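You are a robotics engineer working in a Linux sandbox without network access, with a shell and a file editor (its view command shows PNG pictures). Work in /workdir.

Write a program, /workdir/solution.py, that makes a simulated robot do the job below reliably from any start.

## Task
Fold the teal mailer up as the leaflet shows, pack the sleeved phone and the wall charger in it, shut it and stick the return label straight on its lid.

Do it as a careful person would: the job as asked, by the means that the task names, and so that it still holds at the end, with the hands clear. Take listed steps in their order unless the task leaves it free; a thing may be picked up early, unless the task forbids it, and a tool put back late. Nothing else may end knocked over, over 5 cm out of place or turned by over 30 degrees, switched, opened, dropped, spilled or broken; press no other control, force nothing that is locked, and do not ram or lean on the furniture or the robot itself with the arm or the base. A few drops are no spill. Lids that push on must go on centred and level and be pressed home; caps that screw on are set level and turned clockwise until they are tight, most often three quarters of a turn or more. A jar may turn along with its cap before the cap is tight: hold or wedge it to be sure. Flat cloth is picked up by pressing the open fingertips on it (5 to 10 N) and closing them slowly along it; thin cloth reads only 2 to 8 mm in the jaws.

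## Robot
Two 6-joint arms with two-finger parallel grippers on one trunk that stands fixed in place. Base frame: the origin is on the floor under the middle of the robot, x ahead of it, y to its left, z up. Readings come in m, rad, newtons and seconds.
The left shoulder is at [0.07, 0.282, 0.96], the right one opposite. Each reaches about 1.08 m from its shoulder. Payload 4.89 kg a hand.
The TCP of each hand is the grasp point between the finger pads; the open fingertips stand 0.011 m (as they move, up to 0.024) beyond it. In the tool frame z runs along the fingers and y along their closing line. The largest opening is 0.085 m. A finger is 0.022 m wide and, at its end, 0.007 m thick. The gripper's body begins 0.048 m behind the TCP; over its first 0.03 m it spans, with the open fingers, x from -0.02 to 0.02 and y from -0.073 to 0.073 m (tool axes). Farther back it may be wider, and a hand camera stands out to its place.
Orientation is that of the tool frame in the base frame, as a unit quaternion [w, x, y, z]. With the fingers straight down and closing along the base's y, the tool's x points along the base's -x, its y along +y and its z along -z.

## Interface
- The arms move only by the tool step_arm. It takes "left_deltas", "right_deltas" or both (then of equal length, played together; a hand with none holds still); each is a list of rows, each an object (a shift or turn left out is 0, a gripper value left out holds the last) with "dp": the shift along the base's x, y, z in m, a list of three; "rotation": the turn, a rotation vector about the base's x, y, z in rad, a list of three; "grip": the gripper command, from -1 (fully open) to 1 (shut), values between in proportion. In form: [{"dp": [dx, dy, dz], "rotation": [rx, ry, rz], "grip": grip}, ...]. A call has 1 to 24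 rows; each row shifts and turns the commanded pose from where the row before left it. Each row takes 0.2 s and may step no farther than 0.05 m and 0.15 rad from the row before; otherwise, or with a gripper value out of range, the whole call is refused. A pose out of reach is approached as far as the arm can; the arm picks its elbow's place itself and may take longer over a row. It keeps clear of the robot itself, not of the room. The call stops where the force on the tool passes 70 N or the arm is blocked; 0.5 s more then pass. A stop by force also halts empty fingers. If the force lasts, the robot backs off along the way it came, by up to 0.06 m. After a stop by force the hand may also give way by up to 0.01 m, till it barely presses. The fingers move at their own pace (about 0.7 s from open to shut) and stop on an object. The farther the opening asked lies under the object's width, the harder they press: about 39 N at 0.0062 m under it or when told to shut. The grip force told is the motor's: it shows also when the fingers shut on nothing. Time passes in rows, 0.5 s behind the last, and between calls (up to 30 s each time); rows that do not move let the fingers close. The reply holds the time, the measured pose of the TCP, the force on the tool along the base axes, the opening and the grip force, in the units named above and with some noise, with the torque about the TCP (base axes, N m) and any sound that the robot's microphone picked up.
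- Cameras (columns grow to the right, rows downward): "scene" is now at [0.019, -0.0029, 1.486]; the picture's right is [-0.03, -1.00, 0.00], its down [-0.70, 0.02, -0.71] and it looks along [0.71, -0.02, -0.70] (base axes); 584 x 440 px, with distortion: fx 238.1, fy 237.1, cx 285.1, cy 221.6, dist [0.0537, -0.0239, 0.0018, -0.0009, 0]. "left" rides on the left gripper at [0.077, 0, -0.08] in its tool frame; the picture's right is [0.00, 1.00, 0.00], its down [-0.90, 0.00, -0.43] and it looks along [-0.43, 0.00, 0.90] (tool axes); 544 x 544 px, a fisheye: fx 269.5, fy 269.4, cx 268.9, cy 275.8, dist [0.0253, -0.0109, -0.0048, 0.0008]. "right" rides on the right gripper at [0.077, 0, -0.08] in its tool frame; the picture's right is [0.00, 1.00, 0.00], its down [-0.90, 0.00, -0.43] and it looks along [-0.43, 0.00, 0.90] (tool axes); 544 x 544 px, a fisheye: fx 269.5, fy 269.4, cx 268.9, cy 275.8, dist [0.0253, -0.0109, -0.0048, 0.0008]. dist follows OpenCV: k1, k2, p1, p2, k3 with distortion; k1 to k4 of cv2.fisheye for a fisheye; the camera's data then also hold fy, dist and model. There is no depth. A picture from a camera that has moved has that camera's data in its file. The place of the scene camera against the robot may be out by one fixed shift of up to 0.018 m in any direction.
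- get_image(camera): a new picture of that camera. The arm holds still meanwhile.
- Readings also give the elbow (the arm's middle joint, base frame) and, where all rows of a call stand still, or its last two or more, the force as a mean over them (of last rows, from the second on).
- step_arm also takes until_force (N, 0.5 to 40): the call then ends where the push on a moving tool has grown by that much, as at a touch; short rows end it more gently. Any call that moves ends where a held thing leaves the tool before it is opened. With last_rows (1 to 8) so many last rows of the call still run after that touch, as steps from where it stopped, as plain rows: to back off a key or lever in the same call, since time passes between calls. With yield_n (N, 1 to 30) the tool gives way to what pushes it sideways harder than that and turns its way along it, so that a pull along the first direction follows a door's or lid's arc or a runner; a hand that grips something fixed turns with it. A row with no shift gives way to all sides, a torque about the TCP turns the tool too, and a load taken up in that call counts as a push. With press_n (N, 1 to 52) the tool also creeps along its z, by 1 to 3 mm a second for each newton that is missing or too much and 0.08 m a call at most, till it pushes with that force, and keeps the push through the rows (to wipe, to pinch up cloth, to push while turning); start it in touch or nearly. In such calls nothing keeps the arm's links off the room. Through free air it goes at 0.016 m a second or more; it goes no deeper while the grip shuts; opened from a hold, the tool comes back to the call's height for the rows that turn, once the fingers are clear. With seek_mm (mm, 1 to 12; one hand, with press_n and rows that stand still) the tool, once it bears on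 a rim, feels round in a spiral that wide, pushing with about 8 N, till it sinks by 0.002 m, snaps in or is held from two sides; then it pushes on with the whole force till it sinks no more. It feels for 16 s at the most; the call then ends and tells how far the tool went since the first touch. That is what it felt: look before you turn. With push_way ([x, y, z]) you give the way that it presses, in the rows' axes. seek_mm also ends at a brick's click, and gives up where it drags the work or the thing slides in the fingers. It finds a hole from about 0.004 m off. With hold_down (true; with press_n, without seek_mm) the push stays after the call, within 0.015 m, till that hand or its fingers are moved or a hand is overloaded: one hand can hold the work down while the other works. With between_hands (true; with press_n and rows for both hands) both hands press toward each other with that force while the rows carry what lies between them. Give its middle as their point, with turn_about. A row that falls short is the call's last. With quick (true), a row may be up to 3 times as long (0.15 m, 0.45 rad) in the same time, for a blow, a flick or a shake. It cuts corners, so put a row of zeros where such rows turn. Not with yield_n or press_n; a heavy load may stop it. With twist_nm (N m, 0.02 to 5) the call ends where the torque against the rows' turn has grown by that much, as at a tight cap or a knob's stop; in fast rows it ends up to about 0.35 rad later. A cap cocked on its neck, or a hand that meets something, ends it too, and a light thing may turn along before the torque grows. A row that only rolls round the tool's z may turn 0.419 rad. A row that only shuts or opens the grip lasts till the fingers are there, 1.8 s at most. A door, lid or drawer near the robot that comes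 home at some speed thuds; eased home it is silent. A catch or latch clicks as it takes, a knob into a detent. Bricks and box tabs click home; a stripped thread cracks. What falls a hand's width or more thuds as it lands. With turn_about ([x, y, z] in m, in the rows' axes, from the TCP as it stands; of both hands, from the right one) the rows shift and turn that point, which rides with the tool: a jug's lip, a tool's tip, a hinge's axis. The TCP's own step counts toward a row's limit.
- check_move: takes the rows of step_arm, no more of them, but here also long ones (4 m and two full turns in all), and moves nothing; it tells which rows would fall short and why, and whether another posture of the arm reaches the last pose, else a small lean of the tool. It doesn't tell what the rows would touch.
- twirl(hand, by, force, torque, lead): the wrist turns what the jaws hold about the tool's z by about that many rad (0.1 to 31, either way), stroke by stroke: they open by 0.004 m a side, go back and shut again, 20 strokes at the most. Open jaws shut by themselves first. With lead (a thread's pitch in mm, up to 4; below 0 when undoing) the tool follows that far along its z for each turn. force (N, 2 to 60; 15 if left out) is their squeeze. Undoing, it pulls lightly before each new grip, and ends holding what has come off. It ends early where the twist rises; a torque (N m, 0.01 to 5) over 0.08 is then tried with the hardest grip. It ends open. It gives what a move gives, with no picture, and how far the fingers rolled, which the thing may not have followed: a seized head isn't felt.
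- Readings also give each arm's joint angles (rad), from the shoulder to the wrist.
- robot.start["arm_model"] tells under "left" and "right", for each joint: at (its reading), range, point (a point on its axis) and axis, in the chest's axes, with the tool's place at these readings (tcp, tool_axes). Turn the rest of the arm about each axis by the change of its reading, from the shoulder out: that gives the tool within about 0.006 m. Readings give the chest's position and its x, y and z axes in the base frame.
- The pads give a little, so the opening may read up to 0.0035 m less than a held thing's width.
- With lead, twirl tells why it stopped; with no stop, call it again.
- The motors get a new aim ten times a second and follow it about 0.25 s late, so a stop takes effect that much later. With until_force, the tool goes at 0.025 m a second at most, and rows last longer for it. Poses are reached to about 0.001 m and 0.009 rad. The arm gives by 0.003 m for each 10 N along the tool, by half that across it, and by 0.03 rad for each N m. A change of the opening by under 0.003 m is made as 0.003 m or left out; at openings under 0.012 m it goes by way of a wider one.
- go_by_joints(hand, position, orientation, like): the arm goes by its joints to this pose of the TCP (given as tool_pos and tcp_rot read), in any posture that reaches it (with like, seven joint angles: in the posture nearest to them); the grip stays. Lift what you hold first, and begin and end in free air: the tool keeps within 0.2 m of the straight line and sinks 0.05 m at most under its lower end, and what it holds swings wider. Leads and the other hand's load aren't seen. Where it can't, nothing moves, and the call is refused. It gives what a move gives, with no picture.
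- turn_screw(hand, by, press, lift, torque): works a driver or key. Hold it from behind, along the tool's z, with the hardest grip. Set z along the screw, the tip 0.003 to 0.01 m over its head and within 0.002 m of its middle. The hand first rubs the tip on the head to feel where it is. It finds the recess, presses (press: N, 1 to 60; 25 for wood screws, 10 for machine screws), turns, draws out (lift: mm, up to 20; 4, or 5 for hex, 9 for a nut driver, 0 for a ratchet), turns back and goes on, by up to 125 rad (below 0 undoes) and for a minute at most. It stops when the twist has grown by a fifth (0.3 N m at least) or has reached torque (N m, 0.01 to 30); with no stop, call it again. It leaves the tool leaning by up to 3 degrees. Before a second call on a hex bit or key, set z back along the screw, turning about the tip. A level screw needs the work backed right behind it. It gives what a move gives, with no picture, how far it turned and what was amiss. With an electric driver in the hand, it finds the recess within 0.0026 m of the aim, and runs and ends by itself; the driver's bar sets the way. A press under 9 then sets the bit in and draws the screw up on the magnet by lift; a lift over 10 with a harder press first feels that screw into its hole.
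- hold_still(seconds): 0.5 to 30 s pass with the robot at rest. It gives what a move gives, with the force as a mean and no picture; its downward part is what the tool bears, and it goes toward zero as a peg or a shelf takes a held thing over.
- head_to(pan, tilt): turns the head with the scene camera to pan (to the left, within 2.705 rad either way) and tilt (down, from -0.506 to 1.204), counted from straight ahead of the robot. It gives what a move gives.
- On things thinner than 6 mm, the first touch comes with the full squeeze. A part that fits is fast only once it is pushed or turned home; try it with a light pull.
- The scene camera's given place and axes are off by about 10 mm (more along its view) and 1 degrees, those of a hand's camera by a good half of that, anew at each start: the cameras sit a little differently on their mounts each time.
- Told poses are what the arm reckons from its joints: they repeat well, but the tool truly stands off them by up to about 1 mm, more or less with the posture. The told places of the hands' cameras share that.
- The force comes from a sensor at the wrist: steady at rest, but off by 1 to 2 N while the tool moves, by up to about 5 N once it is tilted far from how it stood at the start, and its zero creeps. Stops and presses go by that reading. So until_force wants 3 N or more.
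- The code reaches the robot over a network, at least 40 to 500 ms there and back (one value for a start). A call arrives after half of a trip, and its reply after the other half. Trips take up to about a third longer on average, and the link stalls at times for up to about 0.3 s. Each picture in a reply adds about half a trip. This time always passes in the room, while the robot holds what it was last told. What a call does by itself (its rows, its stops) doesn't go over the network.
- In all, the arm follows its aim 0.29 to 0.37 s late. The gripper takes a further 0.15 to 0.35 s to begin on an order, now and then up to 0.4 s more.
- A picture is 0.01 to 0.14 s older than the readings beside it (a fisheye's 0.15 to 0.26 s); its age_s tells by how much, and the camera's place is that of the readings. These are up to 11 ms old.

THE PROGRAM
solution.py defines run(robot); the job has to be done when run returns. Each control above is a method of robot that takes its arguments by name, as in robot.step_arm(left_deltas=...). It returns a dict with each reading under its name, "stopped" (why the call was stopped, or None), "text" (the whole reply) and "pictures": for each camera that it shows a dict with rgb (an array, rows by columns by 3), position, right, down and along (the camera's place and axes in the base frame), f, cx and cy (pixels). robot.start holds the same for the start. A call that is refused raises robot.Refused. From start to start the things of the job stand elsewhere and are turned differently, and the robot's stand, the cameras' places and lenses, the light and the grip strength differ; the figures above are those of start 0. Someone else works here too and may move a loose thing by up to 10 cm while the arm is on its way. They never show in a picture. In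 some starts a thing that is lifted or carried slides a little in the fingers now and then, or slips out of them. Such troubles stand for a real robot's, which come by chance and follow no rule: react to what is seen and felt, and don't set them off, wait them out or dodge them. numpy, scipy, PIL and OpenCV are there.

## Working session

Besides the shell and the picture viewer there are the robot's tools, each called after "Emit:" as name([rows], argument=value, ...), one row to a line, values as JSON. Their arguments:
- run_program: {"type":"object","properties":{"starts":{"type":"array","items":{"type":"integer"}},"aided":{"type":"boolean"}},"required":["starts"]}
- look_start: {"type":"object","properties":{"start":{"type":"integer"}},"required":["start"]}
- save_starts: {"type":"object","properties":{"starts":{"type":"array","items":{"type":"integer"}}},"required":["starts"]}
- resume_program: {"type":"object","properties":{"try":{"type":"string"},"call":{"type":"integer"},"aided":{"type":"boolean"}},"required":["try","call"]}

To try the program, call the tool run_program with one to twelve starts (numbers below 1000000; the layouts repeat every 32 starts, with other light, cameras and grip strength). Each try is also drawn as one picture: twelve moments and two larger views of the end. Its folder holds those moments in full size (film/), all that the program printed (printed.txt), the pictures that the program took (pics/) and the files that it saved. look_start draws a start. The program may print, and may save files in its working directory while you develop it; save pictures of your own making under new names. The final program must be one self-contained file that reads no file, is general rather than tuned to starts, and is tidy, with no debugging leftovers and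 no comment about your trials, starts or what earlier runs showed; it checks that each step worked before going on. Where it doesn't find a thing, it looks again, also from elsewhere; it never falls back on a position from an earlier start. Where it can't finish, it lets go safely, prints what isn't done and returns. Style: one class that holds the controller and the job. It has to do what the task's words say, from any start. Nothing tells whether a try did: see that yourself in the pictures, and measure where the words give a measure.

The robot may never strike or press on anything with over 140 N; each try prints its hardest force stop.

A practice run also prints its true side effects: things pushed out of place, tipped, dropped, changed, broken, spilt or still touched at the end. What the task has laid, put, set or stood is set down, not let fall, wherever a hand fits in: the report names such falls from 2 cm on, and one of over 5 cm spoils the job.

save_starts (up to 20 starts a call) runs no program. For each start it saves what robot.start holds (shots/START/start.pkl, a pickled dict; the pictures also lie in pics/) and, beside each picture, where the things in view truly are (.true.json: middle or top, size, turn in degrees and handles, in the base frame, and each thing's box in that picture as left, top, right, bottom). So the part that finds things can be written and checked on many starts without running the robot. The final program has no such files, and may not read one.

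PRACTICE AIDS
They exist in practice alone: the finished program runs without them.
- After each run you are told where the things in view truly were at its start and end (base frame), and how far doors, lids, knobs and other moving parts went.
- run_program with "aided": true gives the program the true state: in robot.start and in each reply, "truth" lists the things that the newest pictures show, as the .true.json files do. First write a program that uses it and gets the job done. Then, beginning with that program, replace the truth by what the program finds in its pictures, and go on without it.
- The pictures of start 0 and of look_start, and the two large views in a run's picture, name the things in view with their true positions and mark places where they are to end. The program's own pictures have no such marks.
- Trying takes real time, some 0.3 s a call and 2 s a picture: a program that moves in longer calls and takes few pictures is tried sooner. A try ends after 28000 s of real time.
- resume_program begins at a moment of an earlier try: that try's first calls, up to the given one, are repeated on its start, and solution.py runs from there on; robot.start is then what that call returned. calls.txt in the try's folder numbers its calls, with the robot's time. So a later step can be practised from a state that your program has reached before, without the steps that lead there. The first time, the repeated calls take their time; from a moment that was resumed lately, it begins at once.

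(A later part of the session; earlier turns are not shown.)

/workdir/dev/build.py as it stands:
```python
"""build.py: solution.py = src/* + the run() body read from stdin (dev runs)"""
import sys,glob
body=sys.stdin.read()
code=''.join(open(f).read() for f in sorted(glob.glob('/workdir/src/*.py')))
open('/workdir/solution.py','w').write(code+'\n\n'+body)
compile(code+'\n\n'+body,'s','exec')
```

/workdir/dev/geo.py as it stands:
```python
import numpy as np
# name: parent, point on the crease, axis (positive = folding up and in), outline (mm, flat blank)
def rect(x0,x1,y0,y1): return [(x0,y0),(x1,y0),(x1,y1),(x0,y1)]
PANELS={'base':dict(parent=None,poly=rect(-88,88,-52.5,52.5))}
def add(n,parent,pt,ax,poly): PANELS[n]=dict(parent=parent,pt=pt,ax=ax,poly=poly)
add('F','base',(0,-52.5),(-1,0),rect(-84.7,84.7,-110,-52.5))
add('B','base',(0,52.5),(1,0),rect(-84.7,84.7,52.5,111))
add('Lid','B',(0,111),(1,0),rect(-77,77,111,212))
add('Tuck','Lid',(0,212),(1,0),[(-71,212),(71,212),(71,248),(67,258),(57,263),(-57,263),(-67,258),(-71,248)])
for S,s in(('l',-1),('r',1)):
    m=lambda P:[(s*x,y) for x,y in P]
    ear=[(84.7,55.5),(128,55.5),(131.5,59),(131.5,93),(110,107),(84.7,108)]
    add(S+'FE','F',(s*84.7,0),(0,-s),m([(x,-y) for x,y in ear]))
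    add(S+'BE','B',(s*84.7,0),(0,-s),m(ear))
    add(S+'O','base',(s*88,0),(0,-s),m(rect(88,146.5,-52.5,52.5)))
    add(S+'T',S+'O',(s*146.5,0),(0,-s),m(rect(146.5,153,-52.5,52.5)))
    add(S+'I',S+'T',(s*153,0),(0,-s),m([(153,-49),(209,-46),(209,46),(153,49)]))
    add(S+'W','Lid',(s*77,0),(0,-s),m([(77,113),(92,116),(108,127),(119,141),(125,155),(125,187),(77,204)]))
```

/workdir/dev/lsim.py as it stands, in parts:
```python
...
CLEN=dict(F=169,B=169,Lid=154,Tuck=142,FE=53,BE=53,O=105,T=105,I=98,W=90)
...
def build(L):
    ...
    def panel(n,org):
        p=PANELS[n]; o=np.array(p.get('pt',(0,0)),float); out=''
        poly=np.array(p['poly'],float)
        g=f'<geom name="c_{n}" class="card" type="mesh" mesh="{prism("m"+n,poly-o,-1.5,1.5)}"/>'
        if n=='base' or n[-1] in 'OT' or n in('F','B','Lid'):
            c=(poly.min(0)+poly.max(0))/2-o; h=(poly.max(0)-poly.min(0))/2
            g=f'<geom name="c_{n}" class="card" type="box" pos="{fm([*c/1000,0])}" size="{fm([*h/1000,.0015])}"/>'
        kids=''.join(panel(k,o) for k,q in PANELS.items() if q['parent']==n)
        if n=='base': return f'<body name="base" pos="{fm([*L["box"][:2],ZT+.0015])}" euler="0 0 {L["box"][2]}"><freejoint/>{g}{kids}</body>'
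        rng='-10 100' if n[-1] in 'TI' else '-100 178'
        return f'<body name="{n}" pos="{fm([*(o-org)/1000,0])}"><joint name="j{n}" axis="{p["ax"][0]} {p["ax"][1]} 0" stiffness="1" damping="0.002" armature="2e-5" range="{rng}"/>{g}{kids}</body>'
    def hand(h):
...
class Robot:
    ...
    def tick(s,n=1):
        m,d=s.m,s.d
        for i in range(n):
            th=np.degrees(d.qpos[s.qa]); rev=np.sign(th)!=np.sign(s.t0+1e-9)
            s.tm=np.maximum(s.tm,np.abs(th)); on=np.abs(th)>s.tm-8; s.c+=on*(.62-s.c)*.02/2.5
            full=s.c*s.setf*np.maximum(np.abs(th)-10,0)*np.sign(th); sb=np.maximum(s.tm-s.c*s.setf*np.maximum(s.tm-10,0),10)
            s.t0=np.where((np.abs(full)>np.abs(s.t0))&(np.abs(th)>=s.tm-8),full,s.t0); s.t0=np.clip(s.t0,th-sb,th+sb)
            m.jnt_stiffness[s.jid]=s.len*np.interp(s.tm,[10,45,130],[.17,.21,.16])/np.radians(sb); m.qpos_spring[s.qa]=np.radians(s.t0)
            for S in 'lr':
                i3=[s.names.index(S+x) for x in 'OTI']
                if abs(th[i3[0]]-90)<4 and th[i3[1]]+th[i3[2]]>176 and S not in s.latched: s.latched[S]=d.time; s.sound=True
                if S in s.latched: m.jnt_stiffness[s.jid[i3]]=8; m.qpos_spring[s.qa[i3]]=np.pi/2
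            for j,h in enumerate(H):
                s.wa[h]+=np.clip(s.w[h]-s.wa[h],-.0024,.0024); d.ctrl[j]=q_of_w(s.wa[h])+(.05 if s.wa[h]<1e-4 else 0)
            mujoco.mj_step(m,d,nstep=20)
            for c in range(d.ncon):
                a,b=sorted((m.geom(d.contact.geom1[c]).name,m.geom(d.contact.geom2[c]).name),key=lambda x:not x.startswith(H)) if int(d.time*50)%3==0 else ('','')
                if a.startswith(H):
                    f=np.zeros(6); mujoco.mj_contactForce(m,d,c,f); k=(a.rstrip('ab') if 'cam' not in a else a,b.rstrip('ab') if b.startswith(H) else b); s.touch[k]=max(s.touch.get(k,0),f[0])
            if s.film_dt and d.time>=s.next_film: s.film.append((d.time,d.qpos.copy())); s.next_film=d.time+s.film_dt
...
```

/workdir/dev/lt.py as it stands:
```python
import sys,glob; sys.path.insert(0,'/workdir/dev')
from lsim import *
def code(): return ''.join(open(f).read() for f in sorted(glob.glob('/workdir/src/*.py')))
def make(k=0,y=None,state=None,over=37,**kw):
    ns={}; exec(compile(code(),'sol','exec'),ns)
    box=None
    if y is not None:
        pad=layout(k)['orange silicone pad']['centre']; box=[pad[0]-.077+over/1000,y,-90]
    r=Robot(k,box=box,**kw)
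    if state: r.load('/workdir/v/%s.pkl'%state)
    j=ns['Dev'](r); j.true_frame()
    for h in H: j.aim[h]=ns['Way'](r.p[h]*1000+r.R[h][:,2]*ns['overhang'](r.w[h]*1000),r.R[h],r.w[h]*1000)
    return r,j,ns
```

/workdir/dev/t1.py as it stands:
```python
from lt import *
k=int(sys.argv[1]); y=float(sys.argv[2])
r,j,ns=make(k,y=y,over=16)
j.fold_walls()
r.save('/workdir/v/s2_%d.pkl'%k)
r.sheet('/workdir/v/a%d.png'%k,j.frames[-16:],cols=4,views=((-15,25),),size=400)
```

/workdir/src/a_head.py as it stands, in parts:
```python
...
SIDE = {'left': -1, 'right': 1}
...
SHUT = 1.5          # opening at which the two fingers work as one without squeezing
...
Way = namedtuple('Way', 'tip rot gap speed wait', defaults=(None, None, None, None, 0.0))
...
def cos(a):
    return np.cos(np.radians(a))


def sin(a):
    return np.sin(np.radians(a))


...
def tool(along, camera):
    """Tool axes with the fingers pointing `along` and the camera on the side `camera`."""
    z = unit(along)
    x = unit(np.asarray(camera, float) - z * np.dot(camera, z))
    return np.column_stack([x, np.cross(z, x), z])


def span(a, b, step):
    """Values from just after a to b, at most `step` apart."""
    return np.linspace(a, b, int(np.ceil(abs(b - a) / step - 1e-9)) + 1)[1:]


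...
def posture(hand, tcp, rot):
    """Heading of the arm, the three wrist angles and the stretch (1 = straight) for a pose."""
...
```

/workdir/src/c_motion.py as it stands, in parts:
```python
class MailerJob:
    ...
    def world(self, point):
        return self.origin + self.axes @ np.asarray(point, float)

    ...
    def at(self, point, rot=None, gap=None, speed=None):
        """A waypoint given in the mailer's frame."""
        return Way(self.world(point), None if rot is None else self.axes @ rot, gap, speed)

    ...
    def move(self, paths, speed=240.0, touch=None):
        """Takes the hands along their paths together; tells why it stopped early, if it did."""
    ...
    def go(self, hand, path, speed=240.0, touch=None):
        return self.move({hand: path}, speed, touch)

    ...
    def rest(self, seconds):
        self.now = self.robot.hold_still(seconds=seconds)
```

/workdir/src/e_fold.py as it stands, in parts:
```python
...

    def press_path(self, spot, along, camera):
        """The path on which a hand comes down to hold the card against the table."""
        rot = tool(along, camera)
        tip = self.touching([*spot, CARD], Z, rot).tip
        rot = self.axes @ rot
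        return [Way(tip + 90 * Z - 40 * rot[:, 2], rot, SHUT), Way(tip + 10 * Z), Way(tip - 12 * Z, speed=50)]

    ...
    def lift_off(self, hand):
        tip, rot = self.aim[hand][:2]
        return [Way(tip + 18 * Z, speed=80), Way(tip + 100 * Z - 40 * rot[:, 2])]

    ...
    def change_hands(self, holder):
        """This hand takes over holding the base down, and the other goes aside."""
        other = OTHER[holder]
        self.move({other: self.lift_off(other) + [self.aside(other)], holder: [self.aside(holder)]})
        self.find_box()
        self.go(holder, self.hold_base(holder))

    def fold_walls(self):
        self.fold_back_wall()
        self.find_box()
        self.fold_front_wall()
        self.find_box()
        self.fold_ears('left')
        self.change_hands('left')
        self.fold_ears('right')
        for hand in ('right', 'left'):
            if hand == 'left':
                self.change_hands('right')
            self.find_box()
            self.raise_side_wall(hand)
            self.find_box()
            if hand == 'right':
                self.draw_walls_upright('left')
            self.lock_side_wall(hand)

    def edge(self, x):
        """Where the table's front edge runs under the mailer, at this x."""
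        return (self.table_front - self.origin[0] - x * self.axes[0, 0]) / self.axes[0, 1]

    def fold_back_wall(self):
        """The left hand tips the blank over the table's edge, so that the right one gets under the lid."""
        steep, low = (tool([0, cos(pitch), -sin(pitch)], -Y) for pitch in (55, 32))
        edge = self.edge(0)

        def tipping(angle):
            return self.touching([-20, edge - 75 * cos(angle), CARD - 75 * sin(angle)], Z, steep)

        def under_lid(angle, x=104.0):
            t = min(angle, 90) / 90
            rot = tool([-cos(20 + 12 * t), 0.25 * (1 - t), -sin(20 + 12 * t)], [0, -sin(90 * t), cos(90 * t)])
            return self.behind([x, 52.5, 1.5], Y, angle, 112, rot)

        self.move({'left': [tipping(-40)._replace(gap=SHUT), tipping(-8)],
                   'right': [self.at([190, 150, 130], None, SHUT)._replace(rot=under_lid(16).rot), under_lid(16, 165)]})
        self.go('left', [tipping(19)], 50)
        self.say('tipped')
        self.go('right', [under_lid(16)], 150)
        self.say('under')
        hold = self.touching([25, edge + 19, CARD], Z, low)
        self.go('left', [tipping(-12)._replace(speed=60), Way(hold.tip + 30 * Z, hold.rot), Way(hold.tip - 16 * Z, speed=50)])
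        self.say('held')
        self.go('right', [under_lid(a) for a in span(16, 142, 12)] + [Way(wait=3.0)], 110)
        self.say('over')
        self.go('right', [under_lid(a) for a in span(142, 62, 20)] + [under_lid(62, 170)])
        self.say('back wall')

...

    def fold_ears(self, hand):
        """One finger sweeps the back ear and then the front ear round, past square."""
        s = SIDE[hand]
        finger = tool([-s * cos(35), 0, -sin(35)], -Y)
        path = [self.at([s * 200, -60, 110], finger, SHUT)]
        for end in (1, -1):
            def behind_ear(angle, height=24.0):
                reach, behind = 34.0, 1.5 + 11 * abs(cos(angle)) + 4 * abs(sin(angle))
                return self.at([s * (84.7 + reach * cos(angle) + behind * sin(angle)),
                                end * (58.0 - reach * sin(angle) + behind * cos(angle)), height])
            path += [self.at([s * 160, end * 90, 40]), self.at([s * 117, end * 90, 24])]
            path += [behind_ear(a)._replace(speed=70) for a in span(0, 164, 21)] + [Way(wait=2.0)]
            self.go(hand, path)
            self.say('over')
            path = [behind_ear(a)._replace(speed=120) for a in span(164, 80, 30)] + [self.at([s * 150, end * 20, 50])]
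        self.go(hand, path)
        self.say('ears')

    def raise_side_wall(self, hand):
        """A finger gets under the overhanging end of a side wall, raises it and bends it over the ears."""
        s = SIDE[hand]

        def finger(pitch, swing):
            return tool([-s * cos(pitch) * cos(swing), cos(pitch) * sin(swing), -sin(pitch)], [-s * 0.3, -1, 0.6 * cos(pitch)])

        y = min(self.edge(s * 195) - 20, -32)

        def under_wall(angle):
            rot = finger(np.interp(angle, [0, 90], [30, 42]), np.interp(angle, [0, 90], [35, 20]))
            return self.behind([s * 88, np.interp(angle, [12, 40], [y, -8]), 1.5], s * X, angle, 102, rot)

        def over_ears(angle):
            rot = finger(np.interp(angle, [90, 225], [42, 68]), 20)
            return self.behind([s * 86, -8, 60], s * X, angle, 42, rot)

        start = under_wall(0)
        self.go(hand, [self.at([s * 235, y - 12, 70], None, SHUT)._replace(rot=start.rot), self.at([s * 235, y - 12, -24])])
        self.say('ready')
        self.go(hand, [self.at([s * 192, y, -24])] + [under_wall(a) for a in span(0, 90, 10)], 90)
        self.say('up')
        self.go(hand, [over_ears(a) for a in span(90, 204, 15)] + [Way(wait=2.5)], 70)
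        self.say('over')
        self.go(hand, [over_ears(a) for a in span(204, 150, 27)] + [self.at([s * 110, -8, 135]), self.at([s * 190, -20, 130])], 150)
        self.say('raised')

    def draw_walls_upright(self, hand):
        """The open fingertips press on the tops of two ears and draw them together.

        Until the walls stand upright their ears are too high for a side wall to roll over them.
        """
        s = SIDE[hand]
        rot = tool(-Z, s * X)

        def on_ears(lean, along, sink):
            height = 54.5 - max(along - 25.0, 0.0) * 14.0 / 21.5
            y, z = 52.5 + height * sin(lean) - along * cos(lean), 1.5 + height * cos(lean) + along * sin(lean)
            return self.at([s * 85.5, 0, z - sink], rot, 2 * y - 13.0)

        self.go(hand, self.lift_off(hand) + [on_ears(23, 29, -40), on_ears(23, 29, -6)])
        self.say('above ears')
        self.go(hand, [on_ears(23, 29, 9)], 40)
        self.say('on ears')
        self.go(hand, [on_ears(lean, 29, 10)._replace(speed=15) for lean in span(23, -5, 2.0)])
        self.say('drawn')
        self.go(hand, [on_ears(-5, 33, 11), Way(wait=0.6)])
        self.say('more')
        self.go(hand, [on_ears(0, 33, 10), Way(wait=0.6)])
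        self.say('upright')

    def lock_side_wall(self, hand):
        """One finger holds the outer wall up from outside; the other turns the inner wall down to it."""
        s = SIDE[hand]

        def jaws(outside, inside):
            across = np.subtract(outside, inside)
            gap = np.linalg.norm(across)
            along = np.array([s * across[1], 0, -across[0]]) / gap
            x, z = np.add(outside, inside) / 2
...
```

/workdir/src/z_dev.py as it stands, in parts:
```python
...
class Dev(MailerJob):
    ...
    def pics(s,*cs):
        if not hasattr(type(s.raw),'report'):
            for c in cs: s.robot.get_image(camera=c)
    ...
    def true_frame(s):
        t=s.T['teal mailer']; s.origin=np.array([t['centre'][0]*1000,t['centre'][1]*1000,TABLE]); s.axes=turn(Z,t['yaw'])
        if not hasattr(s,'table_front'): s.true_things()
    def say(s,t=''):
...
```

```bash
cd /workdir && python3 - <<'EOF'
import re
p='src/e_fold.py'; t=open(p).read()
a=t.index('    def fold_ears('); b=t.index('    def raise_side_wall(')
t=t[:a]+'''    def fold_ears(self, hand, ends=(1, -1)):
        """One finger sweeps the back ear and then the front ear round, past square."""
        s = SIDE[hand]
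        finger = tool([-s * cos(35), 0, -sin(35)], -Y)
        path = [self.at([s * 200, -60, 110], finger, SHUT)]
        for end in ends:
            def behind_ear(angle, height=24.0):
                reach, behind = 34.0, 1.5 + 11 * abs(cos(angle)) + 4 * abs(sin(angle))
                return self.at([s * (84.7 + reach * cos(angle) + behind * sin(angle)),
                                end * (53.5 - reach * sin(angle) + behind * cos(angle)), height])
            path += [self.at([s * 160, end * 112, 40]), self.at([s * 104, end * 112, 24])]
            path += [behind_ear(a)._replace(speed=70) for a in span(-42, 164, 21)] + [Way(wait=2.0)]
            self.go(hand, path)
            self.say('over')
            path = [behind_ear(a)._replace(speed=120) for a in span(164, 80, 30)] + [self.at([s * 150, end * 20, 50])]
        self.go(hand, path)
        self.say('ears')

'''+t[b:]
a=t.index('    def draw_walls_upright('); b=t.index('    def lock_side_wall(')
t=t[:a]+t[b:]
t=t.replace("""            if hand == 'right':
                self.draw_walls_upright('left')
""","")
open(p,'w').write(t)
t=open('dev/geo.py').read()
t=t.replace("ear=[(84.7,55.5),(128,55.5),(131.5,59),(131.5,93),(110,107),(84.7,108)]","ear=[(87.3,55.5),(128,55.5),(131.5,59),(131.5,93),(110,107),(87.3,108)]")
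open('dev/geo.py','w').write(t)
EOF
python3 dev/build.py <<'EOF'
def run(robot):
    j=Dev(robot); j.pics('scene'); j.true_frame(); j.table_front=630
    j.say('start')
    j.go('left',[j.at([-60,-110,70])])
    j.fold_ears('left',(-1,))
    j.rest(2); j.say('rest')
    j.pics('left','right')
    def under_wall(angle):
        return j.behind([-35, -52.5, 1.5], -Y, angle, 45, tool([0, cos(41), -sin(41)], -Y))
    j.go('left',[j.at([-150,-110,70]),under_wall(50)]+[under_wall(a) for a in span(50,104,10)],100); j.say('pushed')
    j.go('left',[under_wall(60)],100); j.say('free')
    j.rest(5); j.say('rest')
EOF
```

```text
(no output)
```

Emit:
resume_program(try="028_start0", call=40, aided=true)

```text
start 0: the program ran to its end; ended at 126 s after 11 calls; force stops 0; side effects: rp box is still touched; picture: runs/029_start0/film.png
truly, at the start (base frame, m): teal mailer middle [0.759, -0.109, 0.741], turned -109.0 degrees; sleeved phone middle [0.713, 0.157, 0.748], turned 75.0 degrees; teal mailer inside top [0.763, -0.111, 0.743], turned -109.0 degrees; wall charger middle [0.907, 0.265, 0.751], turned -97.0 degrees; return label middle [0.878, 0.15, 0.793], turned -120.0 degrees; teal mailer right front ear middle [0.648, -0.186, 0.741], turned to -0.0 degrees (shut 90.0, open 0.0); teal mailer right inner wall middle [0.701, -0.281, 0.741], turned to 0.0 degrees (shut 90.0, open 0.0); teal mailer right wall top middle [0.711, -0.251, 0.741], turned to 0.0 degrees (shut 90.0, open 0.0); teal mailer right outer wall middle [0.721, -0.221, 0.741], turned to -0.0 degrees (shut 90.0, open 0.0); orange silicone pad middle [0.707, 0.423, 0.753], turned -90.0 degrees; teal mailer right back ear middle [0.8, -0.237, 0.741], turned to 0.0 degrees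 (shut 90.0, open 0.0); teal mailer front wall middle [0.682, -0.083, 0.741], turned to 0.0 degrees (shut 90.0, open 0.0); pressure plate middle [0.795, 0.423, 0.755], turned -90.0 degrees; grey press parts mat middle [0.811, 0.423, 0.745], turned -90.0 degrees; brass thumb nut middle [0.717, 0.524, 0.748], turned -90.0 degrees; teal mailer back wall middle [0.836, -0.135, 0.741], turned to -0.0 degrees (shut 90.0, open 0.0)
truly, at the end (base frame, m): teal mailer middle [0.652, -0.15, 0.741], turned -97.0 degrees; sleeved phone middle [0.713, 0.157, 0.748], turned 75.0 degrees; teal mailer inside top [0.656, -0.15, 0.743], turned -97.0 degrees; wall charger middle [0.907, 0.265, 0.751], turned -97.0 degrees; return label middle [0.878, 0.15, 0.793], turned -120.0 degrees; teal mailer back wall middle [0.714, -0.157, 0.769], turned to 69.8 degrees (shut 90.0, open 0.0); teal mailer front wall middle [0.601, -0.144, 0.77], turned to 92.6 degrees (shut 90.0, open 0.0); teal mailer right back ear middle [0.701, -0.264, 0.767], turned to -0.0 degrees (shut 90.0, open 0.0); teal mailer right outer wall middle [0.638, -0.266, 0.742], turned to 0.0 degrees (shut 90.0, open 0.0); teal mailer left front ear middle [0.633, -0.064, 0.768], turned to 94.3 degrees (shut 90.0, open 0.0); teal mailer lid middle [0.741, -0.16, 0.844], turned to 0.9 degrees (shut 90.0, open 0.0); teal mailer right front ear middle [0.573, -0.243, 0.77], turned to -43.5 degrees (shut 90.0, open 0.0); teal mailer right lid wing middle [0.726, -0.257, 0.846], turned to 9.5 degrees (shut 90.0, open 0.0); teal mailer right wall top middle [0.634, -0.298, 0.742], turned to 0.0 degrees (shut 90.0, open 0.0); teal mailer left back ear middle [0.726, -0.05, 0.767], turned to 0.0 degrees (shut 90.0, open 0.0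); teal mailer left outer wall middle [0.665, -0.033, 0.742], turned to 0.0 degrees (shut 90.0, open 0.0)
truly, parts that move: teal mailer right front ear turns from 90 (shut) to 0 (open) degrees: -0 at the start, -78.9 to -0 on the way, -43.5 at the end; teal mailer right inner wall turns from 90 (shut) to 0 (open) degrees: 0 at the start, 0 to 0 on the way, 0 at the end; teal mailer right wall top turns from 90 (shut) to 0 (open) degrees: 0 at the start, 0 to 0 on the way, 0 at the end; teal mailer right outer wall turns from 90 (shut) to 0 (open) degrees: -0 at the start, -0 to -0 on the way, 0 at the end; teal mailer right back ear turns from 90 (shut) to 0 (open) degrees: 0 at the start, 0 to 0 on the way, -0 at the end; teal mailer front wall turns from 90 (shut) to 0 (open) degrees: 0 at the start, 0 to 161.4 on the way, 92.6 at the end; teal mailer back wall turns from 90 (shut) to 0 (open) degrees: -0 at the start, -0 to 70.9 on the way, 69.8 at the end; teal mailer left front ear turns from 90 (shut) to 0 (open) degrees: -2.5 at the start, -78.9 to 167 on the way, 94.3 at the end
 97.5 #1 start: B=71 F=96 lFE=-44 Lid=1 rFE=-44 rW=10 box(0 0 y0 t0) l(-34 -85 38)F(0 -0 -0)w0 r(22 24 5)F(1 4 22)w0
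109.2 #4 over: B=70 F=81 lFE=167 box(-0 2 y-2 t0) l(-55 -32 24)F(1 1 1)w0 r(22 25 5)F(3 5 22)w0
110.9 #5 ears: lFE=94 box(-0 2 y-2 t0) l(-150 -21 49)F(2 -0 1)w0 r(22 25 5)F(3 5 22)w0
113.5 #6 rest:  box(-0 2 y-2 t0) l(-150 -21 49)F(1 -1 1)w0 r(22 25 5)F(3 5 22)w0
118.9 #9 pushed: F=93 box(-0 4 y-4 t0) l(-35 -52 46)F(-3 -12 1)w0 r(22 25 5)F(1 8 22)w0
120.1 #10 free:  box(-0 4 y-4 t0) l(-34 -86 34)F(1 -1 -0)w0 r(22 25 5)F(1 7 22)w0
125.6 #11 rest:  box(-0 4 y-4 t0) l(-34 -86 34)F(1 -0 -0)w0 r(22 25 5)F(1 7 22)w0
```

```bash
cd /workdir && python3 - <<'EOF'
p='src/e_fold.py'; t=open(p).read()
a=t.index('    def fold_walls('); b=t.index('    def edge(')
t=t[:a]+'''    def fold_walls(self):
        self.fold_back_wall()
        self.find_box()
        self.fold_front_wall()
        self.find_box()
        self.fold_ears('left')
        self.change_hands('left')
        self.fold_ears('right')
        self.find_box()
        self.raise_side_wall('right')
        self.find_box()
        self.stand_walls_up()
        self.lock_side_wall('right')

'''+t[b:]
a=t.index("        self.go('right', [under_lid(a) for a in span(16, 142, 12)]"); b=t.index('    def fold_ears(')
t=t[:a]+'''        self.go('right', [under_lid(a) for a in [*span(16, 124, 12), *span(124, 48, 25)]], 130)
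        self.say('raised')
        self.go('left', [Way(hold.tip + 25 * Z, speed=80), self.at([-90, -40, 70])]
                + self.press_path([-182, 20], [0.33, 0.1, -1], -Y, 16))

        def on_wall(angle, x=-20.0, reach=48.0):
            return self.behind([x, 52.5, 1.5], Y, angle, reach - max(angle - 135, 0) / 6, tool([-cos(62), 0, -sin(62)], -Y))

        onto = [under_lid(a) for a in span(48, 128, 20)] + [on_wall(126, 95, 112), on_wall(126, 20, 100), on_wall(126)]
        self.go('right', onto, 130)
        self.say('on wall')
        self.go('right', [on_wall(a) for a in span(126, 172, 8)] + [Way(wait=2.0)], 50)
        self.say('over')
        self.go('right', [on_wall(a) for a in span(172, 126, 16)] + onto[::-1][:-1] + [under_lid(68, 170)], 150)
        self.say('back wall')

    def fold_front_wall(self):
        def under_wall(angle):
            pitch = np.interp(angle, [0, 60, 130, 170], [48, 41, 41, 56])
            x, reach = np.interp(angle, [60, 130], [-35, -20]), 46 - max(angle - 135, 0) / 6
            return self.behind([x, -52.5, 1.5], -Y, angle, reach, tool([0.15 * min(angle, 60) / 60, cos(pitch), -sin(pitch)], -Y))

        steep = tool([0, cos(55), -sin(55)], -Y)
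        self.move({'left': self.lift_off('left') + [self.at([-35, -126, 50], steep, SHUT), self.at([-35, -126, -26])],
                   'right': [self.at([170, 0, 150])] + self.press_path([22, 21], [-0.45, 0.3, -1], [0.2, -1, 0], 15)})
        self.say('held')
        self.go('left', [self.at([-35, -97, -26])] + [under_wall(a) for a in span(0, 172, 12)] + [Way(wait=2.0)], 70)
        self.say('over')
        self.go('left', [under_wall(a) for a in span(172, 75, 25)] + [self.at([-60, -110, 70])], 150)
        self.say('front wall')

'''+t[b:]
t=t.replace("def press_path(self, spot, along, camera):","def press_path(self, spot, along, camera, sink=12.0):").replace("Way(tip - 12 * Z, speed=50)]","Way(tip - sink * Z, speed=50)]")
b=t.index('    def lock_side_wall(')
t=t[:b]+'''    def stand_walls_up(self):
        """The right hand sets the front and back wall upright: leaning, their ears stand too high."""
        side, front = tool([-cos(32), 0, -sin(32)], -Y), tool([-0.45, 0.6, -0.66], -Y)
        self.go('right', [self.at([200, 110, 130], side, SHUT), self.behind([175, 52.5, 1.5], Y, 62, 125, side)]
                + [self.behind([106, 52.5, 1.5], Y, a, 125, side) for a in (62, 76, 93)], 150)
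        self.say('back up')
        self.go('right', [self.behind([106, 52.5, 1.5], Y, 80, 125, side), self.at([200, 85, 130]), self.at([190, -110, 110]),
                          self.behind([30, -52.5, 1.5], -Y, 55, 50, front)]
                + [self.behind([30, -52.5, 1.5], -Y, a, 50, front, speed=60) for a in (75, 95)])
        self.say('front up')
        self.go('right', [self.at([40, -100, 60]), self.at([190, -90, 120])])
        self.say('upright')

'''+t[b:]
open(p,'w').write(t)
t=open('dev/lsim.py').read()
t=t.replace('''stiffness="1" damping="0.002" armature="2e-5" range''','''stiffness="1" damping="0.002" frictionloss="{0.03*CLEN.get(n,CLEN.get(n[1:]))/169}" solreffriction="0.002 1" solimpfriction="0.999 0.9999 0.001" armature="2e-5" range''')
t=t.replace("full=s.c*s.setf*np.maximum(np.abs(th)-10,0)*np.sign(th); sb=np.maximum(s.tm-s.c*s.setf*np.maximum(s.tm-10,0),10)","full=np.maximum(s.c*s.setf*(np.abs(th)-10)-12,0)*np.sign(th); sb=np.maximum(s.tm-np.maximum(s.c*s.setf*(s.tm-10)-12,0),10)")
t=t.replace("[.17,.21,.16])/np.radians(sb)","[.14,.19,.17])/np.radians(sb)")
open('dev/lsim.py','w').write(t)
EOF
cd dev && time python3 t1.py 0 -0.15
```

```text
  5.3 #2 tipped:  box(-0 -1 y0 t16) l(-20 -87 -15)F(0 0 0)w1 r(165 163 21)F(0 0 0)w1
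        l.pad-F:0
  6.5 #3 under:  box(-0 -1 y0 t16) l(-20 -87 -15)F(0 0 0)w1 r(104 163 21)F(0 0 0)w1
        l.pad-F:0
  9.5 #4 held: B=10 Lid=3 rW=10 box(-0 -0 y0 t4) l(25 4 12)F(-0 -7 19)w1 r(105 164 19)F(0 0 -2)w2
        l.pad-F:0 r.fol-rW:2 l.pad-base:5
 15.7 #6 raised: B=51 Lid=2 rW=5 box(-0 1 y0 t0) l(25 7 11)F(-0 -2 16)w1 r(104 136 77)F(0 0 -0)w2
        l.pad-base:5 r.fol-rW:2 r.pad-rW:3
 24.9 #8 on wall: B=160 Lid=-29 Tuck=-50 lBE=-26 lO=11 lT=-1 lI=1 rBE=-25 rW=4 box(-8 25 y7 t11) l(-184 23 4)F(-6 2 29)w1 r(-13 23 54)F(11 -5 12)w1
        l.pad-base:4 r.fol-rW:1 l.pad-lI:31 r.pad-rW:3 r.pad-Lid:5 r.cam-Tuck:14 r.bracket-Tuck:26
 28.7 #9 over: B=177 Lid=-38 Tuck=-60 lBE=-45 lO=0 lT=-2 rFE=-2 rBE=-45 box(-7 24 y7 t0) l(-180 21 4)F(-3 1 29)w1 r(-19 15 18)F(4 2 9)w1
        r.pad-Lid:13 r.cam-Tuck:8 r.bracket-Tuck:15 l.pad-lI:30
 33.3 #10 back wall: B=107 Lid=-2 Tuck=-24 lBE=-15 lO=-1 lT=-1 lI=2 rBE=-15 box(-7 22 y6 t0) l(-177 21 4)F(-1 0 27)w1 r(170 106 101)F(0 0 0)w2
        r.pad-Lid:10 r.cam-Tuck:5 r.bracket-Tuck:3 l.pad-lI:29 r.pad-rW:1 r.fol-rW:0
 36.9 #11 held: B=179 Lid=-101 Tuck=-23 lBE=-46 lO=1 lT=0 lI=0 lW=4 rFE=-1 rBE=-23 rW=-75 box(-67 10 y1 t0) l(-35 -126 -26)F(0 0 0)w1 r(21 17 13)F(8 -9 36)w0
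        l.pad-lI:25 r.pad-rW:55 r.pad-rBE:29
 43.9 #13 over: F=139 B=178 Lid=-99 lFE=-5 lO=0 rFE=-66 rBE=-31 rW=-91 box(-68 12 y1 t0) l(-21 -17 23)F(-2 -10 17)w1 r(15 29 12)F(3 5 25)w0
        r.pad-rW:7 r.pad-rBE:45 l.fol-F:3 r.fol-rW:13 l.pad-F:42 r.link-rFE:9 r.fol-F:30 r.fol-rBE:6
 45.7 #14 front wall: F=80 B=179 Lid=-98 lFE=-2 rFE=-29 rBE=-32 box(-68 12 y1 t0) l(-60 -110 70)F(0 0 0)w2 r(15 28 12)F(3 2 26)w0
        l.pad-F:19 r.fol-F:10 r.link-rFE:5 r.fol-rW:14 r.pad-rW:4 r.fol-rBE:6 r.pad-rBE:26
 54.9 #16 over: F=79 Lid=-94 lBE=-125 lW=3 rW=-92 box(3 2 y-2 t0) l(-65 28 23)F(-17 -2 5)w1 r(87 12 12)F(9 -0 27)w0
        r.fol-rW:24 r.pad-rW:4 r.fol-rBE:7 r.pad-rBE:24 l.fol-lBE:2 l.pad-lBE:17
 62.9 #18 over: F=71 Lid=-92 Tuck=-22 lFE=153 lBE=-71 lW=-4 rW=-93 box(2 2 y-2 t0) l(-56 -30 24)F(-1 1 0)w1 r(85 11 12)F(6 -0 27)w0
        r.fol-rW:24 r.pad-rW:2 l.pad-lBE:13 r.fol-rBE:7 r.pad-rBE:25 l.link-lW:1 r.outer-Lid:3 l.fol-lFE:2 l.pad-lFE:22
 64.5 #19 ears: F=70 lFE=90 box(2 2 y-2 t0) l(-150 -20 50)F(0 0 0)w2 r(85 11 12)F(7 -0 26)w0
        l.pad-lFE:1 r.outer-Lid:3 r.fol-rW:14 r.pad-rW:2 r.fol-rBE:7 r.pad-rBE:25
 79.1 #23 over: B=83 Lid=-63 lBE=-70 lW=-3 rFE=-28 rBE=164 rW=-47 box(-0 -0 y-0 t9) l(-18 3 4)F(-2 -2 16)w1 r(58 31 24)F(4 -1 1)w1
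        r.outer-Lid:4 r.fol-rW:21 r.pad-rW:3 r.fol-rBE:7 r.pad-rBE:24 l.pad-base:16 l.outer-Lid:2 r.link-B:4
 87.1 #25 over: F=77 B=74 Lid=-62 rFE=134 rBE=98 box(-1 -1 y-0 t19) l(-18 0 3)F(-1 -4 14)w1 r(56 -31 24)F(1 0 0)w1
        l.pad-base:16 r.link-B:2 r.fol-rBE:1 r.pad-rBE:1 l.outer-Lid:2 r.pad-rFE:4 r.fol-rFE:5 l.outer-B:0
 88.7 #26 ears: F=76 rFE=78 box(-1 -1 y-0 t19) l(-18 0 3)F(-1 -5 14)w1 r(150 -20 50)F(0 0 0)w2
        l.pad-base:14 r.pad-rFE:1 l.outer-Lid:1
 90.9 #27 ready:  box(0 -0 y-0 t19) l(-17 1 3)F(-1 -5 14)w1 r(235 -53 -24)F(0 0 0)w1
        l.pad-base:14 l.outer-Lid:1
 95.5 #28 up: F=74 B=79 lFE=89 rFE=88 rBE=97 rO=85 rT=6 rI=5 box(2 12 y9 t7) l(-16 8 5)F(0 2 16)w1 r(100 -9 103)F(1 -1 -0)w1
        l.pad-base:16 l.outer-Lid:1 r.fol-rI:3 r.pad-rI:2
100.3 #29 over: Tuck=-21 rFE=98 rBE=98 rO=91 rT=63 rI=49 box(1 12 y10 t7) l(-16 6 5)F(-0 -0 16)w1 r(43 -8 53)F(-0 -1 4)w1
        l.pad-base:8 r.pad-rI:5
102.5 #30 raised: B=80 lW=-2 rFE=78 rO=45 rT=27 rI=17 box(1 11 y10 t8) l(-16 5 5)F(-0 -1 16)w1 r(190 -20 130)F(0 0 0)w2
        l.pad-base:15 r.pad-rI:4
106.1 #31 back up: rW=-46 box(-0 -0 y-0 t9) l(-18 -4 5)F(-1 -2 16)w1 r(106 59 127)F(0 0 0)w2
        l.pad-base:15
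110.3 #32 front up: F=88 lBE=-69 rFE=83 rO=42 rT=26 box(-0 -1 y-1 t17) l(-19 -6 4)F(-1 -3 15)w1 r(29 -61 53)F(0 -3 2)w1
        l.pad-base:16 l.outer-Lid:1 r.pad-F:4
111.9 #33 upright: F=79 rFE=78 rBE=97 rO=41 box(-0 -1 y-1 t17) l(-19 -7 4)F(-1 -4 14)w1 r(190 -90 120)F(0 0 0)w2
        l.pad-base:15 r.pad-F:3 l.outer-Lid:1
114.1 #34 straddle:  box(-0 -1 y-1 t17) l(-19 -7 4)F(-1 -4 14)w1 r(104 -3 70)F(0 0 0)w85
        l.pad-base:14 l.outer-Lid:1
115.5 #35 raised: F=75 rFE=85 rO=76 rT=20 rI=14 box(-1 -1 y-0 t16) l(-20 -7 4)F(-2 -4 15)w1 r(71 -3 80)F(6 -0 1)w85
        l.pad-base:15 l.outer-Lid:1 r.pad-rO:11 r.pad-rI:7
118.1 #36 half: F=74 B=72 rFE=88 rBE=109 rO=69 rT=13 rI=100 box(-8 -0 y-1 t20) l(-23 -7 3)F(-5 -4 15)w1 r(68 -1 45)F(0 1 8)w56
        l.pad-base:19 r.pad-rO:42 r.pad-rI:40 l.outer-Lid:2 r.pad-rT:23
120.1 #37 down: F=75 B=73 rFE=81 rBE=104 rO=65 rT=17 rI=97 box(-7 -2 y-2 t13) l(-21 -8 3)F(-3 -5 15)w1 r(74 4 38)F(-5 6 26)w56
        l.pad-base:16 r.pad-rO:5 r.pad-rT:15 r.pad-rI:40
122.1 #38 shut: F=76 B=75 rFE=79 rBE=94 rO=58 rT=23 rI=91 box(-6 -3 y-2 t12) l(-20 -8 4)F(-2 -5 14)w1 r(82 2 33)F(-4 4 18)w56
        l.pad-base:16 r.pad-rO:3 r.pad-rT:21 r.pad-rI:42
124.3 #40 locked: F=75 B=77 Lid=-61 lO=1 rFE=78 rBE=90 rO=47 rT=17 rI=38 box(-6 -4 y-1 t17) l(-19 -6 4)F(-1 -4 15)w1 r(86 -32 126)F(0 0 0)w30
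        l.pad-base:49 r.pad-rO:5 r.pad-rT:34 r.pad-rI:40 r.link-rI:50 l.outer-Lid:2 r.fol-rI:4
real	0m27.142s
user	0m27.016s
sys	0m0.148s
```

```bash
cd /workdir/dev && cat > q.py <<'EOF'
from lt import *
for k,y in ((0,-.15),(15,-.12),(7,-.12),(15,-.3)):
    r,j,ns=make(k,y=y,over=16); globals().update({a:ns[a] for a in('tool','posture','cos','sin','X','Y','Z','overhang','turn')})
    for pitch,back in((32,0),(62,0),(62,.2)):
        out=[]
        for roll in(-90,0,45,70,90):
            al=np.array([-cos(pitch),-back,-sin(pitch)]); up=np.array([-sin(pitch),0,cos(pitch)])
            R=j.axes@tool(al,up*cos(roll)+Y*sin(roll)); tip=j.world([-20,30,45])
            a,st=posture('right',tip-24*R[:,2],R); out.append('%d:%s %.2f'%(roll,a.round(),st))
        print(k,y,pitch,back,' | '.join(out))
EOF
python3 q.py
```

```text
0 -0.15 32 0 -90:[-7. 10. 57. 12.] 0.62 | 0:[ -7.  10.  57. -78.] 0.62 | 45:[  -7.   10.   57. -123.] 0.62 | 70:[  -7.   10.   57. -148.] 0.62 | 90:[  -7.   10.   57. -168.] 0.62
0 -0.15 62 0 -90:[ 3. -2. 28. -3.] 0.64 | 0:[  3.  -2.  28. -93.] 0.64 | 45:[   3.   -2.   28. -138.] 0.64 | 70:[   3.   -2.   28. -163.] 0.64 | 90:[  3.  -2.  28. 177.] 0.64
0 -0.15 62 0.2 -90:[ 3. 11. 28.  3.] 0.71 | 0:[  3.  11.  28. -87.] 0.71 | 45:[   3.   11.   28. -132.] 0.71 | 70:[   3.   11.   28. -157.] 0.71 | 90:[   3.   11.   28. -177.] 0.71
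15 -0.12 32 0 -90:[-3.  5. 58.  6.] 0.75 | 0:[ -3.   5.  58. -84.] 0.75 | 45:[  -3.    5.   58. -129.] 0.75 | 70:[  -3.    5.   58. -154.] 0.75 | 90:[  -3.    5.   58. -174.] 0.75
15 -0.12 62 0 -90:[ 5. -3. 28. -5.] 0.77 | 0:[  5.  -3.  28. -95.] 0.77 | 45:[   5.   -3.   28. -140.] 0.77 | 70:[   5.   -3.   28. -165.] 0.77 | 90:[  5.  -3.  28. 175.] 0.77
15 -0.12 62 0.2 -90:[ 5. 10. 28.  1.] 0.84 | 0:[  5.  10.  28. -89.] 0.84 | 45:[   5.   10.   28. -134.] 0.84 | 70:[   5.   10.   28. -159.] 0.84 | 90:[   5.   10.   28. -179.] 0.84
7 -0.12 32 0 -90:[-4.  6. 58.  8.] 0.56 | 0:[ -4.   6.  58. -82.] 0.56 | 45:[  -4.    6.   58. -127.] 0.56 | 70:[  -4.    6.   58. -152.] 0.56 | 90:[  -4.    6.   58. -172.] 0.56
7 -0.12 62 0 -90:[ 6. -3. 28. -7.] 0.60 | 0:[  6.  -3.  28. -97.] 0.60 | 45:[   6.   -3.   28. -142.] 0.60 | 70:[   6.   -3.   28. -167.] 0.60 | 90:[  6.  -3.  28. 173.] 0.60
7 -0.12 62 0.2 -90:[ 6. 10. 29. -0.] 0.66 | 0:[  6.  10.  29. -90.] 0.66 | 45:[   6.   10.   29. -135.] 0.66 | 70:[   6.   10.   29. -160.] 0.66 | 90:[  6.  10.  29. 180.] 0.66
15 -0.3 32 0 -90:[-18.  26.  54.  31.] 0.76 | 0:[-18.  26.  54. -59.] 0.76 | 45:[ -18.   26.   54. -104.] 0.76 | 70:[ -18.   26.   54. -129.] 0.76 | 90:[ -18.   26.   54. -149.] 0.76
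15 -0.3 62 0 -90:[-10.   5.  28.  11.] 0.74 | 0:[-10.   5.  28. -79.] 0.74 | 45:[ -10.    5.   28. -124.] 0.74 | 70:[ -10.    5.   28. -149.] 0.74 | 90:[ -10.    5.   28. -169.] 0.74
15 -0.3 62 0.2 -90:[-9. 17. 25. 15.] 0.82 | 0:[ -9.  17.  25. -75.] 0.82 | 45:[  -9.   17.   25. -119.] 0.82 | 70:[  -9.   17.   25. -144.] 0.82 | 90:[  -9.   17.   25. -165.] 0.82
```

```bash
cd /workdir && python3 - <<'EOF'
p='src/e_fold.py'; t=open(p).read()
t=t.replace("[0, -sin(90 * t), cos(90 * t)])","[0, sin(65 * t), cos(65 * t)])")
t=t.replace("tool([-cos(62), 0, -sin(62)], -Y))","\n                               tool([-cos(62), 0, -sin(62)], [-0.5, 0.85, 0.2]))")
open(p,'w').write(t)
EOF
cd dev && time python3 t1.py 0 -0.15
```

```text
  5.9 #2 tipped:  box(-0 -1 y0 t16) l(-20 -87 -15)F(0 0 0)w1 r(165 164 19)F(0 0 0)w1
        l.pad-F:0
  7.1 #3 under:  box(-1 -2 y1 t16) l(-20 -87 -15)F(0 -0 0)w1 r(104 164 19)F(0 0 -0)w1
        l.pad-F:0 r.fol-rW:0
 10.1 #4 held: B=9 Lid=3 rW=9 box(-4 -2 y3 t4) l(25 4 12)F(-0 -7 19)w1 r(105 164 17)F(1 0 -2)w1
        l.pad-F:0 r.fol-rW:2 l.pad-base:5
 15.3 #5 raised: F=-3 B=3 Lid=-1 Tuck=1 rW=11 box(-4 -1 y4 t0) l(25 6 11)F(-0 -2 17)w1 r(104 134 79)F(0 0 0)w1
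        l.pad-base:6 r.fol-rW:2 r.pad-rW:2 l.cam-F:2
 24.1 #7 on wall: F=-2 B=5 lT=-1 lI=1 box(-3 -2 y3 t0) l(-178 20 4)F(-1 -0 26)w1 r(-20 34 48)F(0 0 0)w1
        l.pad-base:4 l.cam-F:2 l.pad-lI:28
 27.9 #8 over: F=-1 box(-3 -2 y3 t0) l(-177 20 4)F(-0 -0 26)w1 r(-20 12 15)F(0 0 0)w1
        l.pad-lI:26
 32.5 #9 back wall: Tuck=0 box(-3 -2 y3 t0) l(-177 20 4)F(-0 -0 26)w1 r(170 107 100)F(0 0 0)w2
        l.pad-lI:26
 39.5 #11 held: B=6 box(-2 -0 y-0 t0) l(-35 -126 -26)F(0 0 0)w1 r(21 21 7)F(5 -3 25)w1
        l.pad-lI:26 r.pad-base:25
 46.5 #13 over: F=158 lFE=-22 rFE=-22 box(-2 1 y-0 t0) l(-21 -14 19)F(-1 -3 9)w1 r(18 25 7)F(1 0 22)w1
        r.pad-base:25 l.fol-F:4 l.pad-F:21 r.link-F:12
 48.3 #14 front wall: F=151 lFE=-18 rFE=-18 box(-2 1 y-0 t0) l(-60 -110 70)F(0 0 0)w2 r(18 24 8)F(1 0 22)w1
        r.pad-base:22 l.pad-F:10 r.link-F:3
 57.5 #16 over: lI=0 box(-0 0 y0 t0) l(-56 31 24)F(0 0 0)w1 r(19 22 7)F(0 -1 22)w1
        r.pad-base:19 r.link-F:4
 65.5 #18 over: F=150 lFE=-10 lT=0 rFE=-17 box(0 1 y-0 t0) l(-55 -32 25)F(-0 -1 2)w1 r(19 22 7)F(0 -1 23)w1
        r.pad-base:22 r.link-F:4 l.fol-lFE:7 l.pad-lFE:9 l.pad-F:5 l.outer-lFE:2
 67.1 #19 ears: lFE=-16 box(0 1 y-0 t0) l(-150 -20 50)F(0 0 0)w2 r(19 22 7)F(0 -1 22)w1
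        r.pad-base:22 l.pad-F:5 r.link-F:4 l.outer-lFE:2 l.fol-lFE:6 l.pad-lFE:5
 81.7 #23 over: F=89 lFE=-3 rFE=-3 box(1 -0 y0 t0) l(-16 5 6)F(-0 -0 19)w1 r(56 31 24)F(0 0 0)w1
        r.pad-base:19 r.link-F:4 l.outer-F:0 l.pad-base:20
 89.7 #25 over: F=81 rFE=156 box(0 0 y0 t0) l(-16 5 6)F(-0 0 19)w1 r(56 -30 24)F(1 1 0)w1
        l.pad-base:19 r.fol-rFE:1 r.pad-rFE:6
 91.3 #26 ears: F=79 rFE=93 box(0 0 y0 t0) l(-16 5 6)F(-0 0 19)w1 r(150 -20 50)F(0 0 0)w2
        l.pad-base:19 r.pad-rFE:1
 93.5 #27 ready:  box(0 -0 y0 t0) l(-16 4 6)F(-0 0 19)w1 r(235 -84 -24)F(0 0 0)w1
        l.pad-base:19
 98.1 #28 up:  box(0 -0 y0 t0) l(-16 4 6)F(-0 0 18)w1 r(99 -8 103)F(0 0 0)w1
        l.pad-base:19
102.9 #29 over:  box(0 -0 y0 t0) l(-16 4 6)F(-0 -0 18)w1 r(44 -8 51)F(0 0 0)w1
        l.pad-base:18
105.1 #30 raised:  box(0 -0 y0 t0) l(-16 4 6)F(-0 -0 18)w1 r(190 -20 130)F(0 0 0)w2
        l.pad-base:18
108.5 #31 back up:  box(0 -0 y0 t0) l(-16 4 6)F(-0 -0 18)w1 r(106 59 127)F(0 0 0)w2
        l.pad-base:18
112.9 #32 front up: F=92 rFE=92 box(0 0 y0 t0) l(-16 4 6)F(-0 0 18)w1 r(30 -60 51)F(0 -1 -1)w2
        l.pad-base:18 r.pad-F:1
114.5 #33 upright:  box(0 0 y0 t0) l(-16 4 6)F(-0 0 18)w1 r(190 -90 120)F(0 0 0)w2
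        l.pad-base:18 r.pad-F:1
116.7 #34 straddle:  box(0 0 y0 t0) l(-16 4 6)F(-0 -0 18)w1 r(104 -3 70)F(0 0 0)w85
        l.pad-base:18
118.1 #35 raised: rW=10 box(0 0 y0 t0) l(-16 4 6)F(-0 -0 18)w1 r(67 -3 81)F(0 0 0)w85
        l.pad-base:18
120.7 #36 half:  box(0 0 y0 t0) l(-16 4 6)F(-0 -0 18)w1 r(68 -3 39)F(0 0 0)w43
        l.pad-base:18
122.7 #37 down: F=91 box(0 0 y0 t0) l(-16 4 6)F(-0 -0 18)w1 r(81 -3 20)F(0 0 0)w17
        l.pad-base:18
124.7 #38 shut: rFE=90 box(0 0 y0 t0) l(-16 4 6)F(-0 -0 18)w1 r(86 -3 19)F(-0 -0 0)w6
        l.pad-base:18 r.pad-rFE:0
126.9 #40 locked: rFE=89 box(0 0 y0 t0) l(-16 4 6)F(-0 -0 18)w1 r(86 -32 126)F(0 0 0)w30
        l.pad-base:18 r.pad-rFE:0
real	0m17.027s
user	0m16.971s
sys	0m0.098s
```

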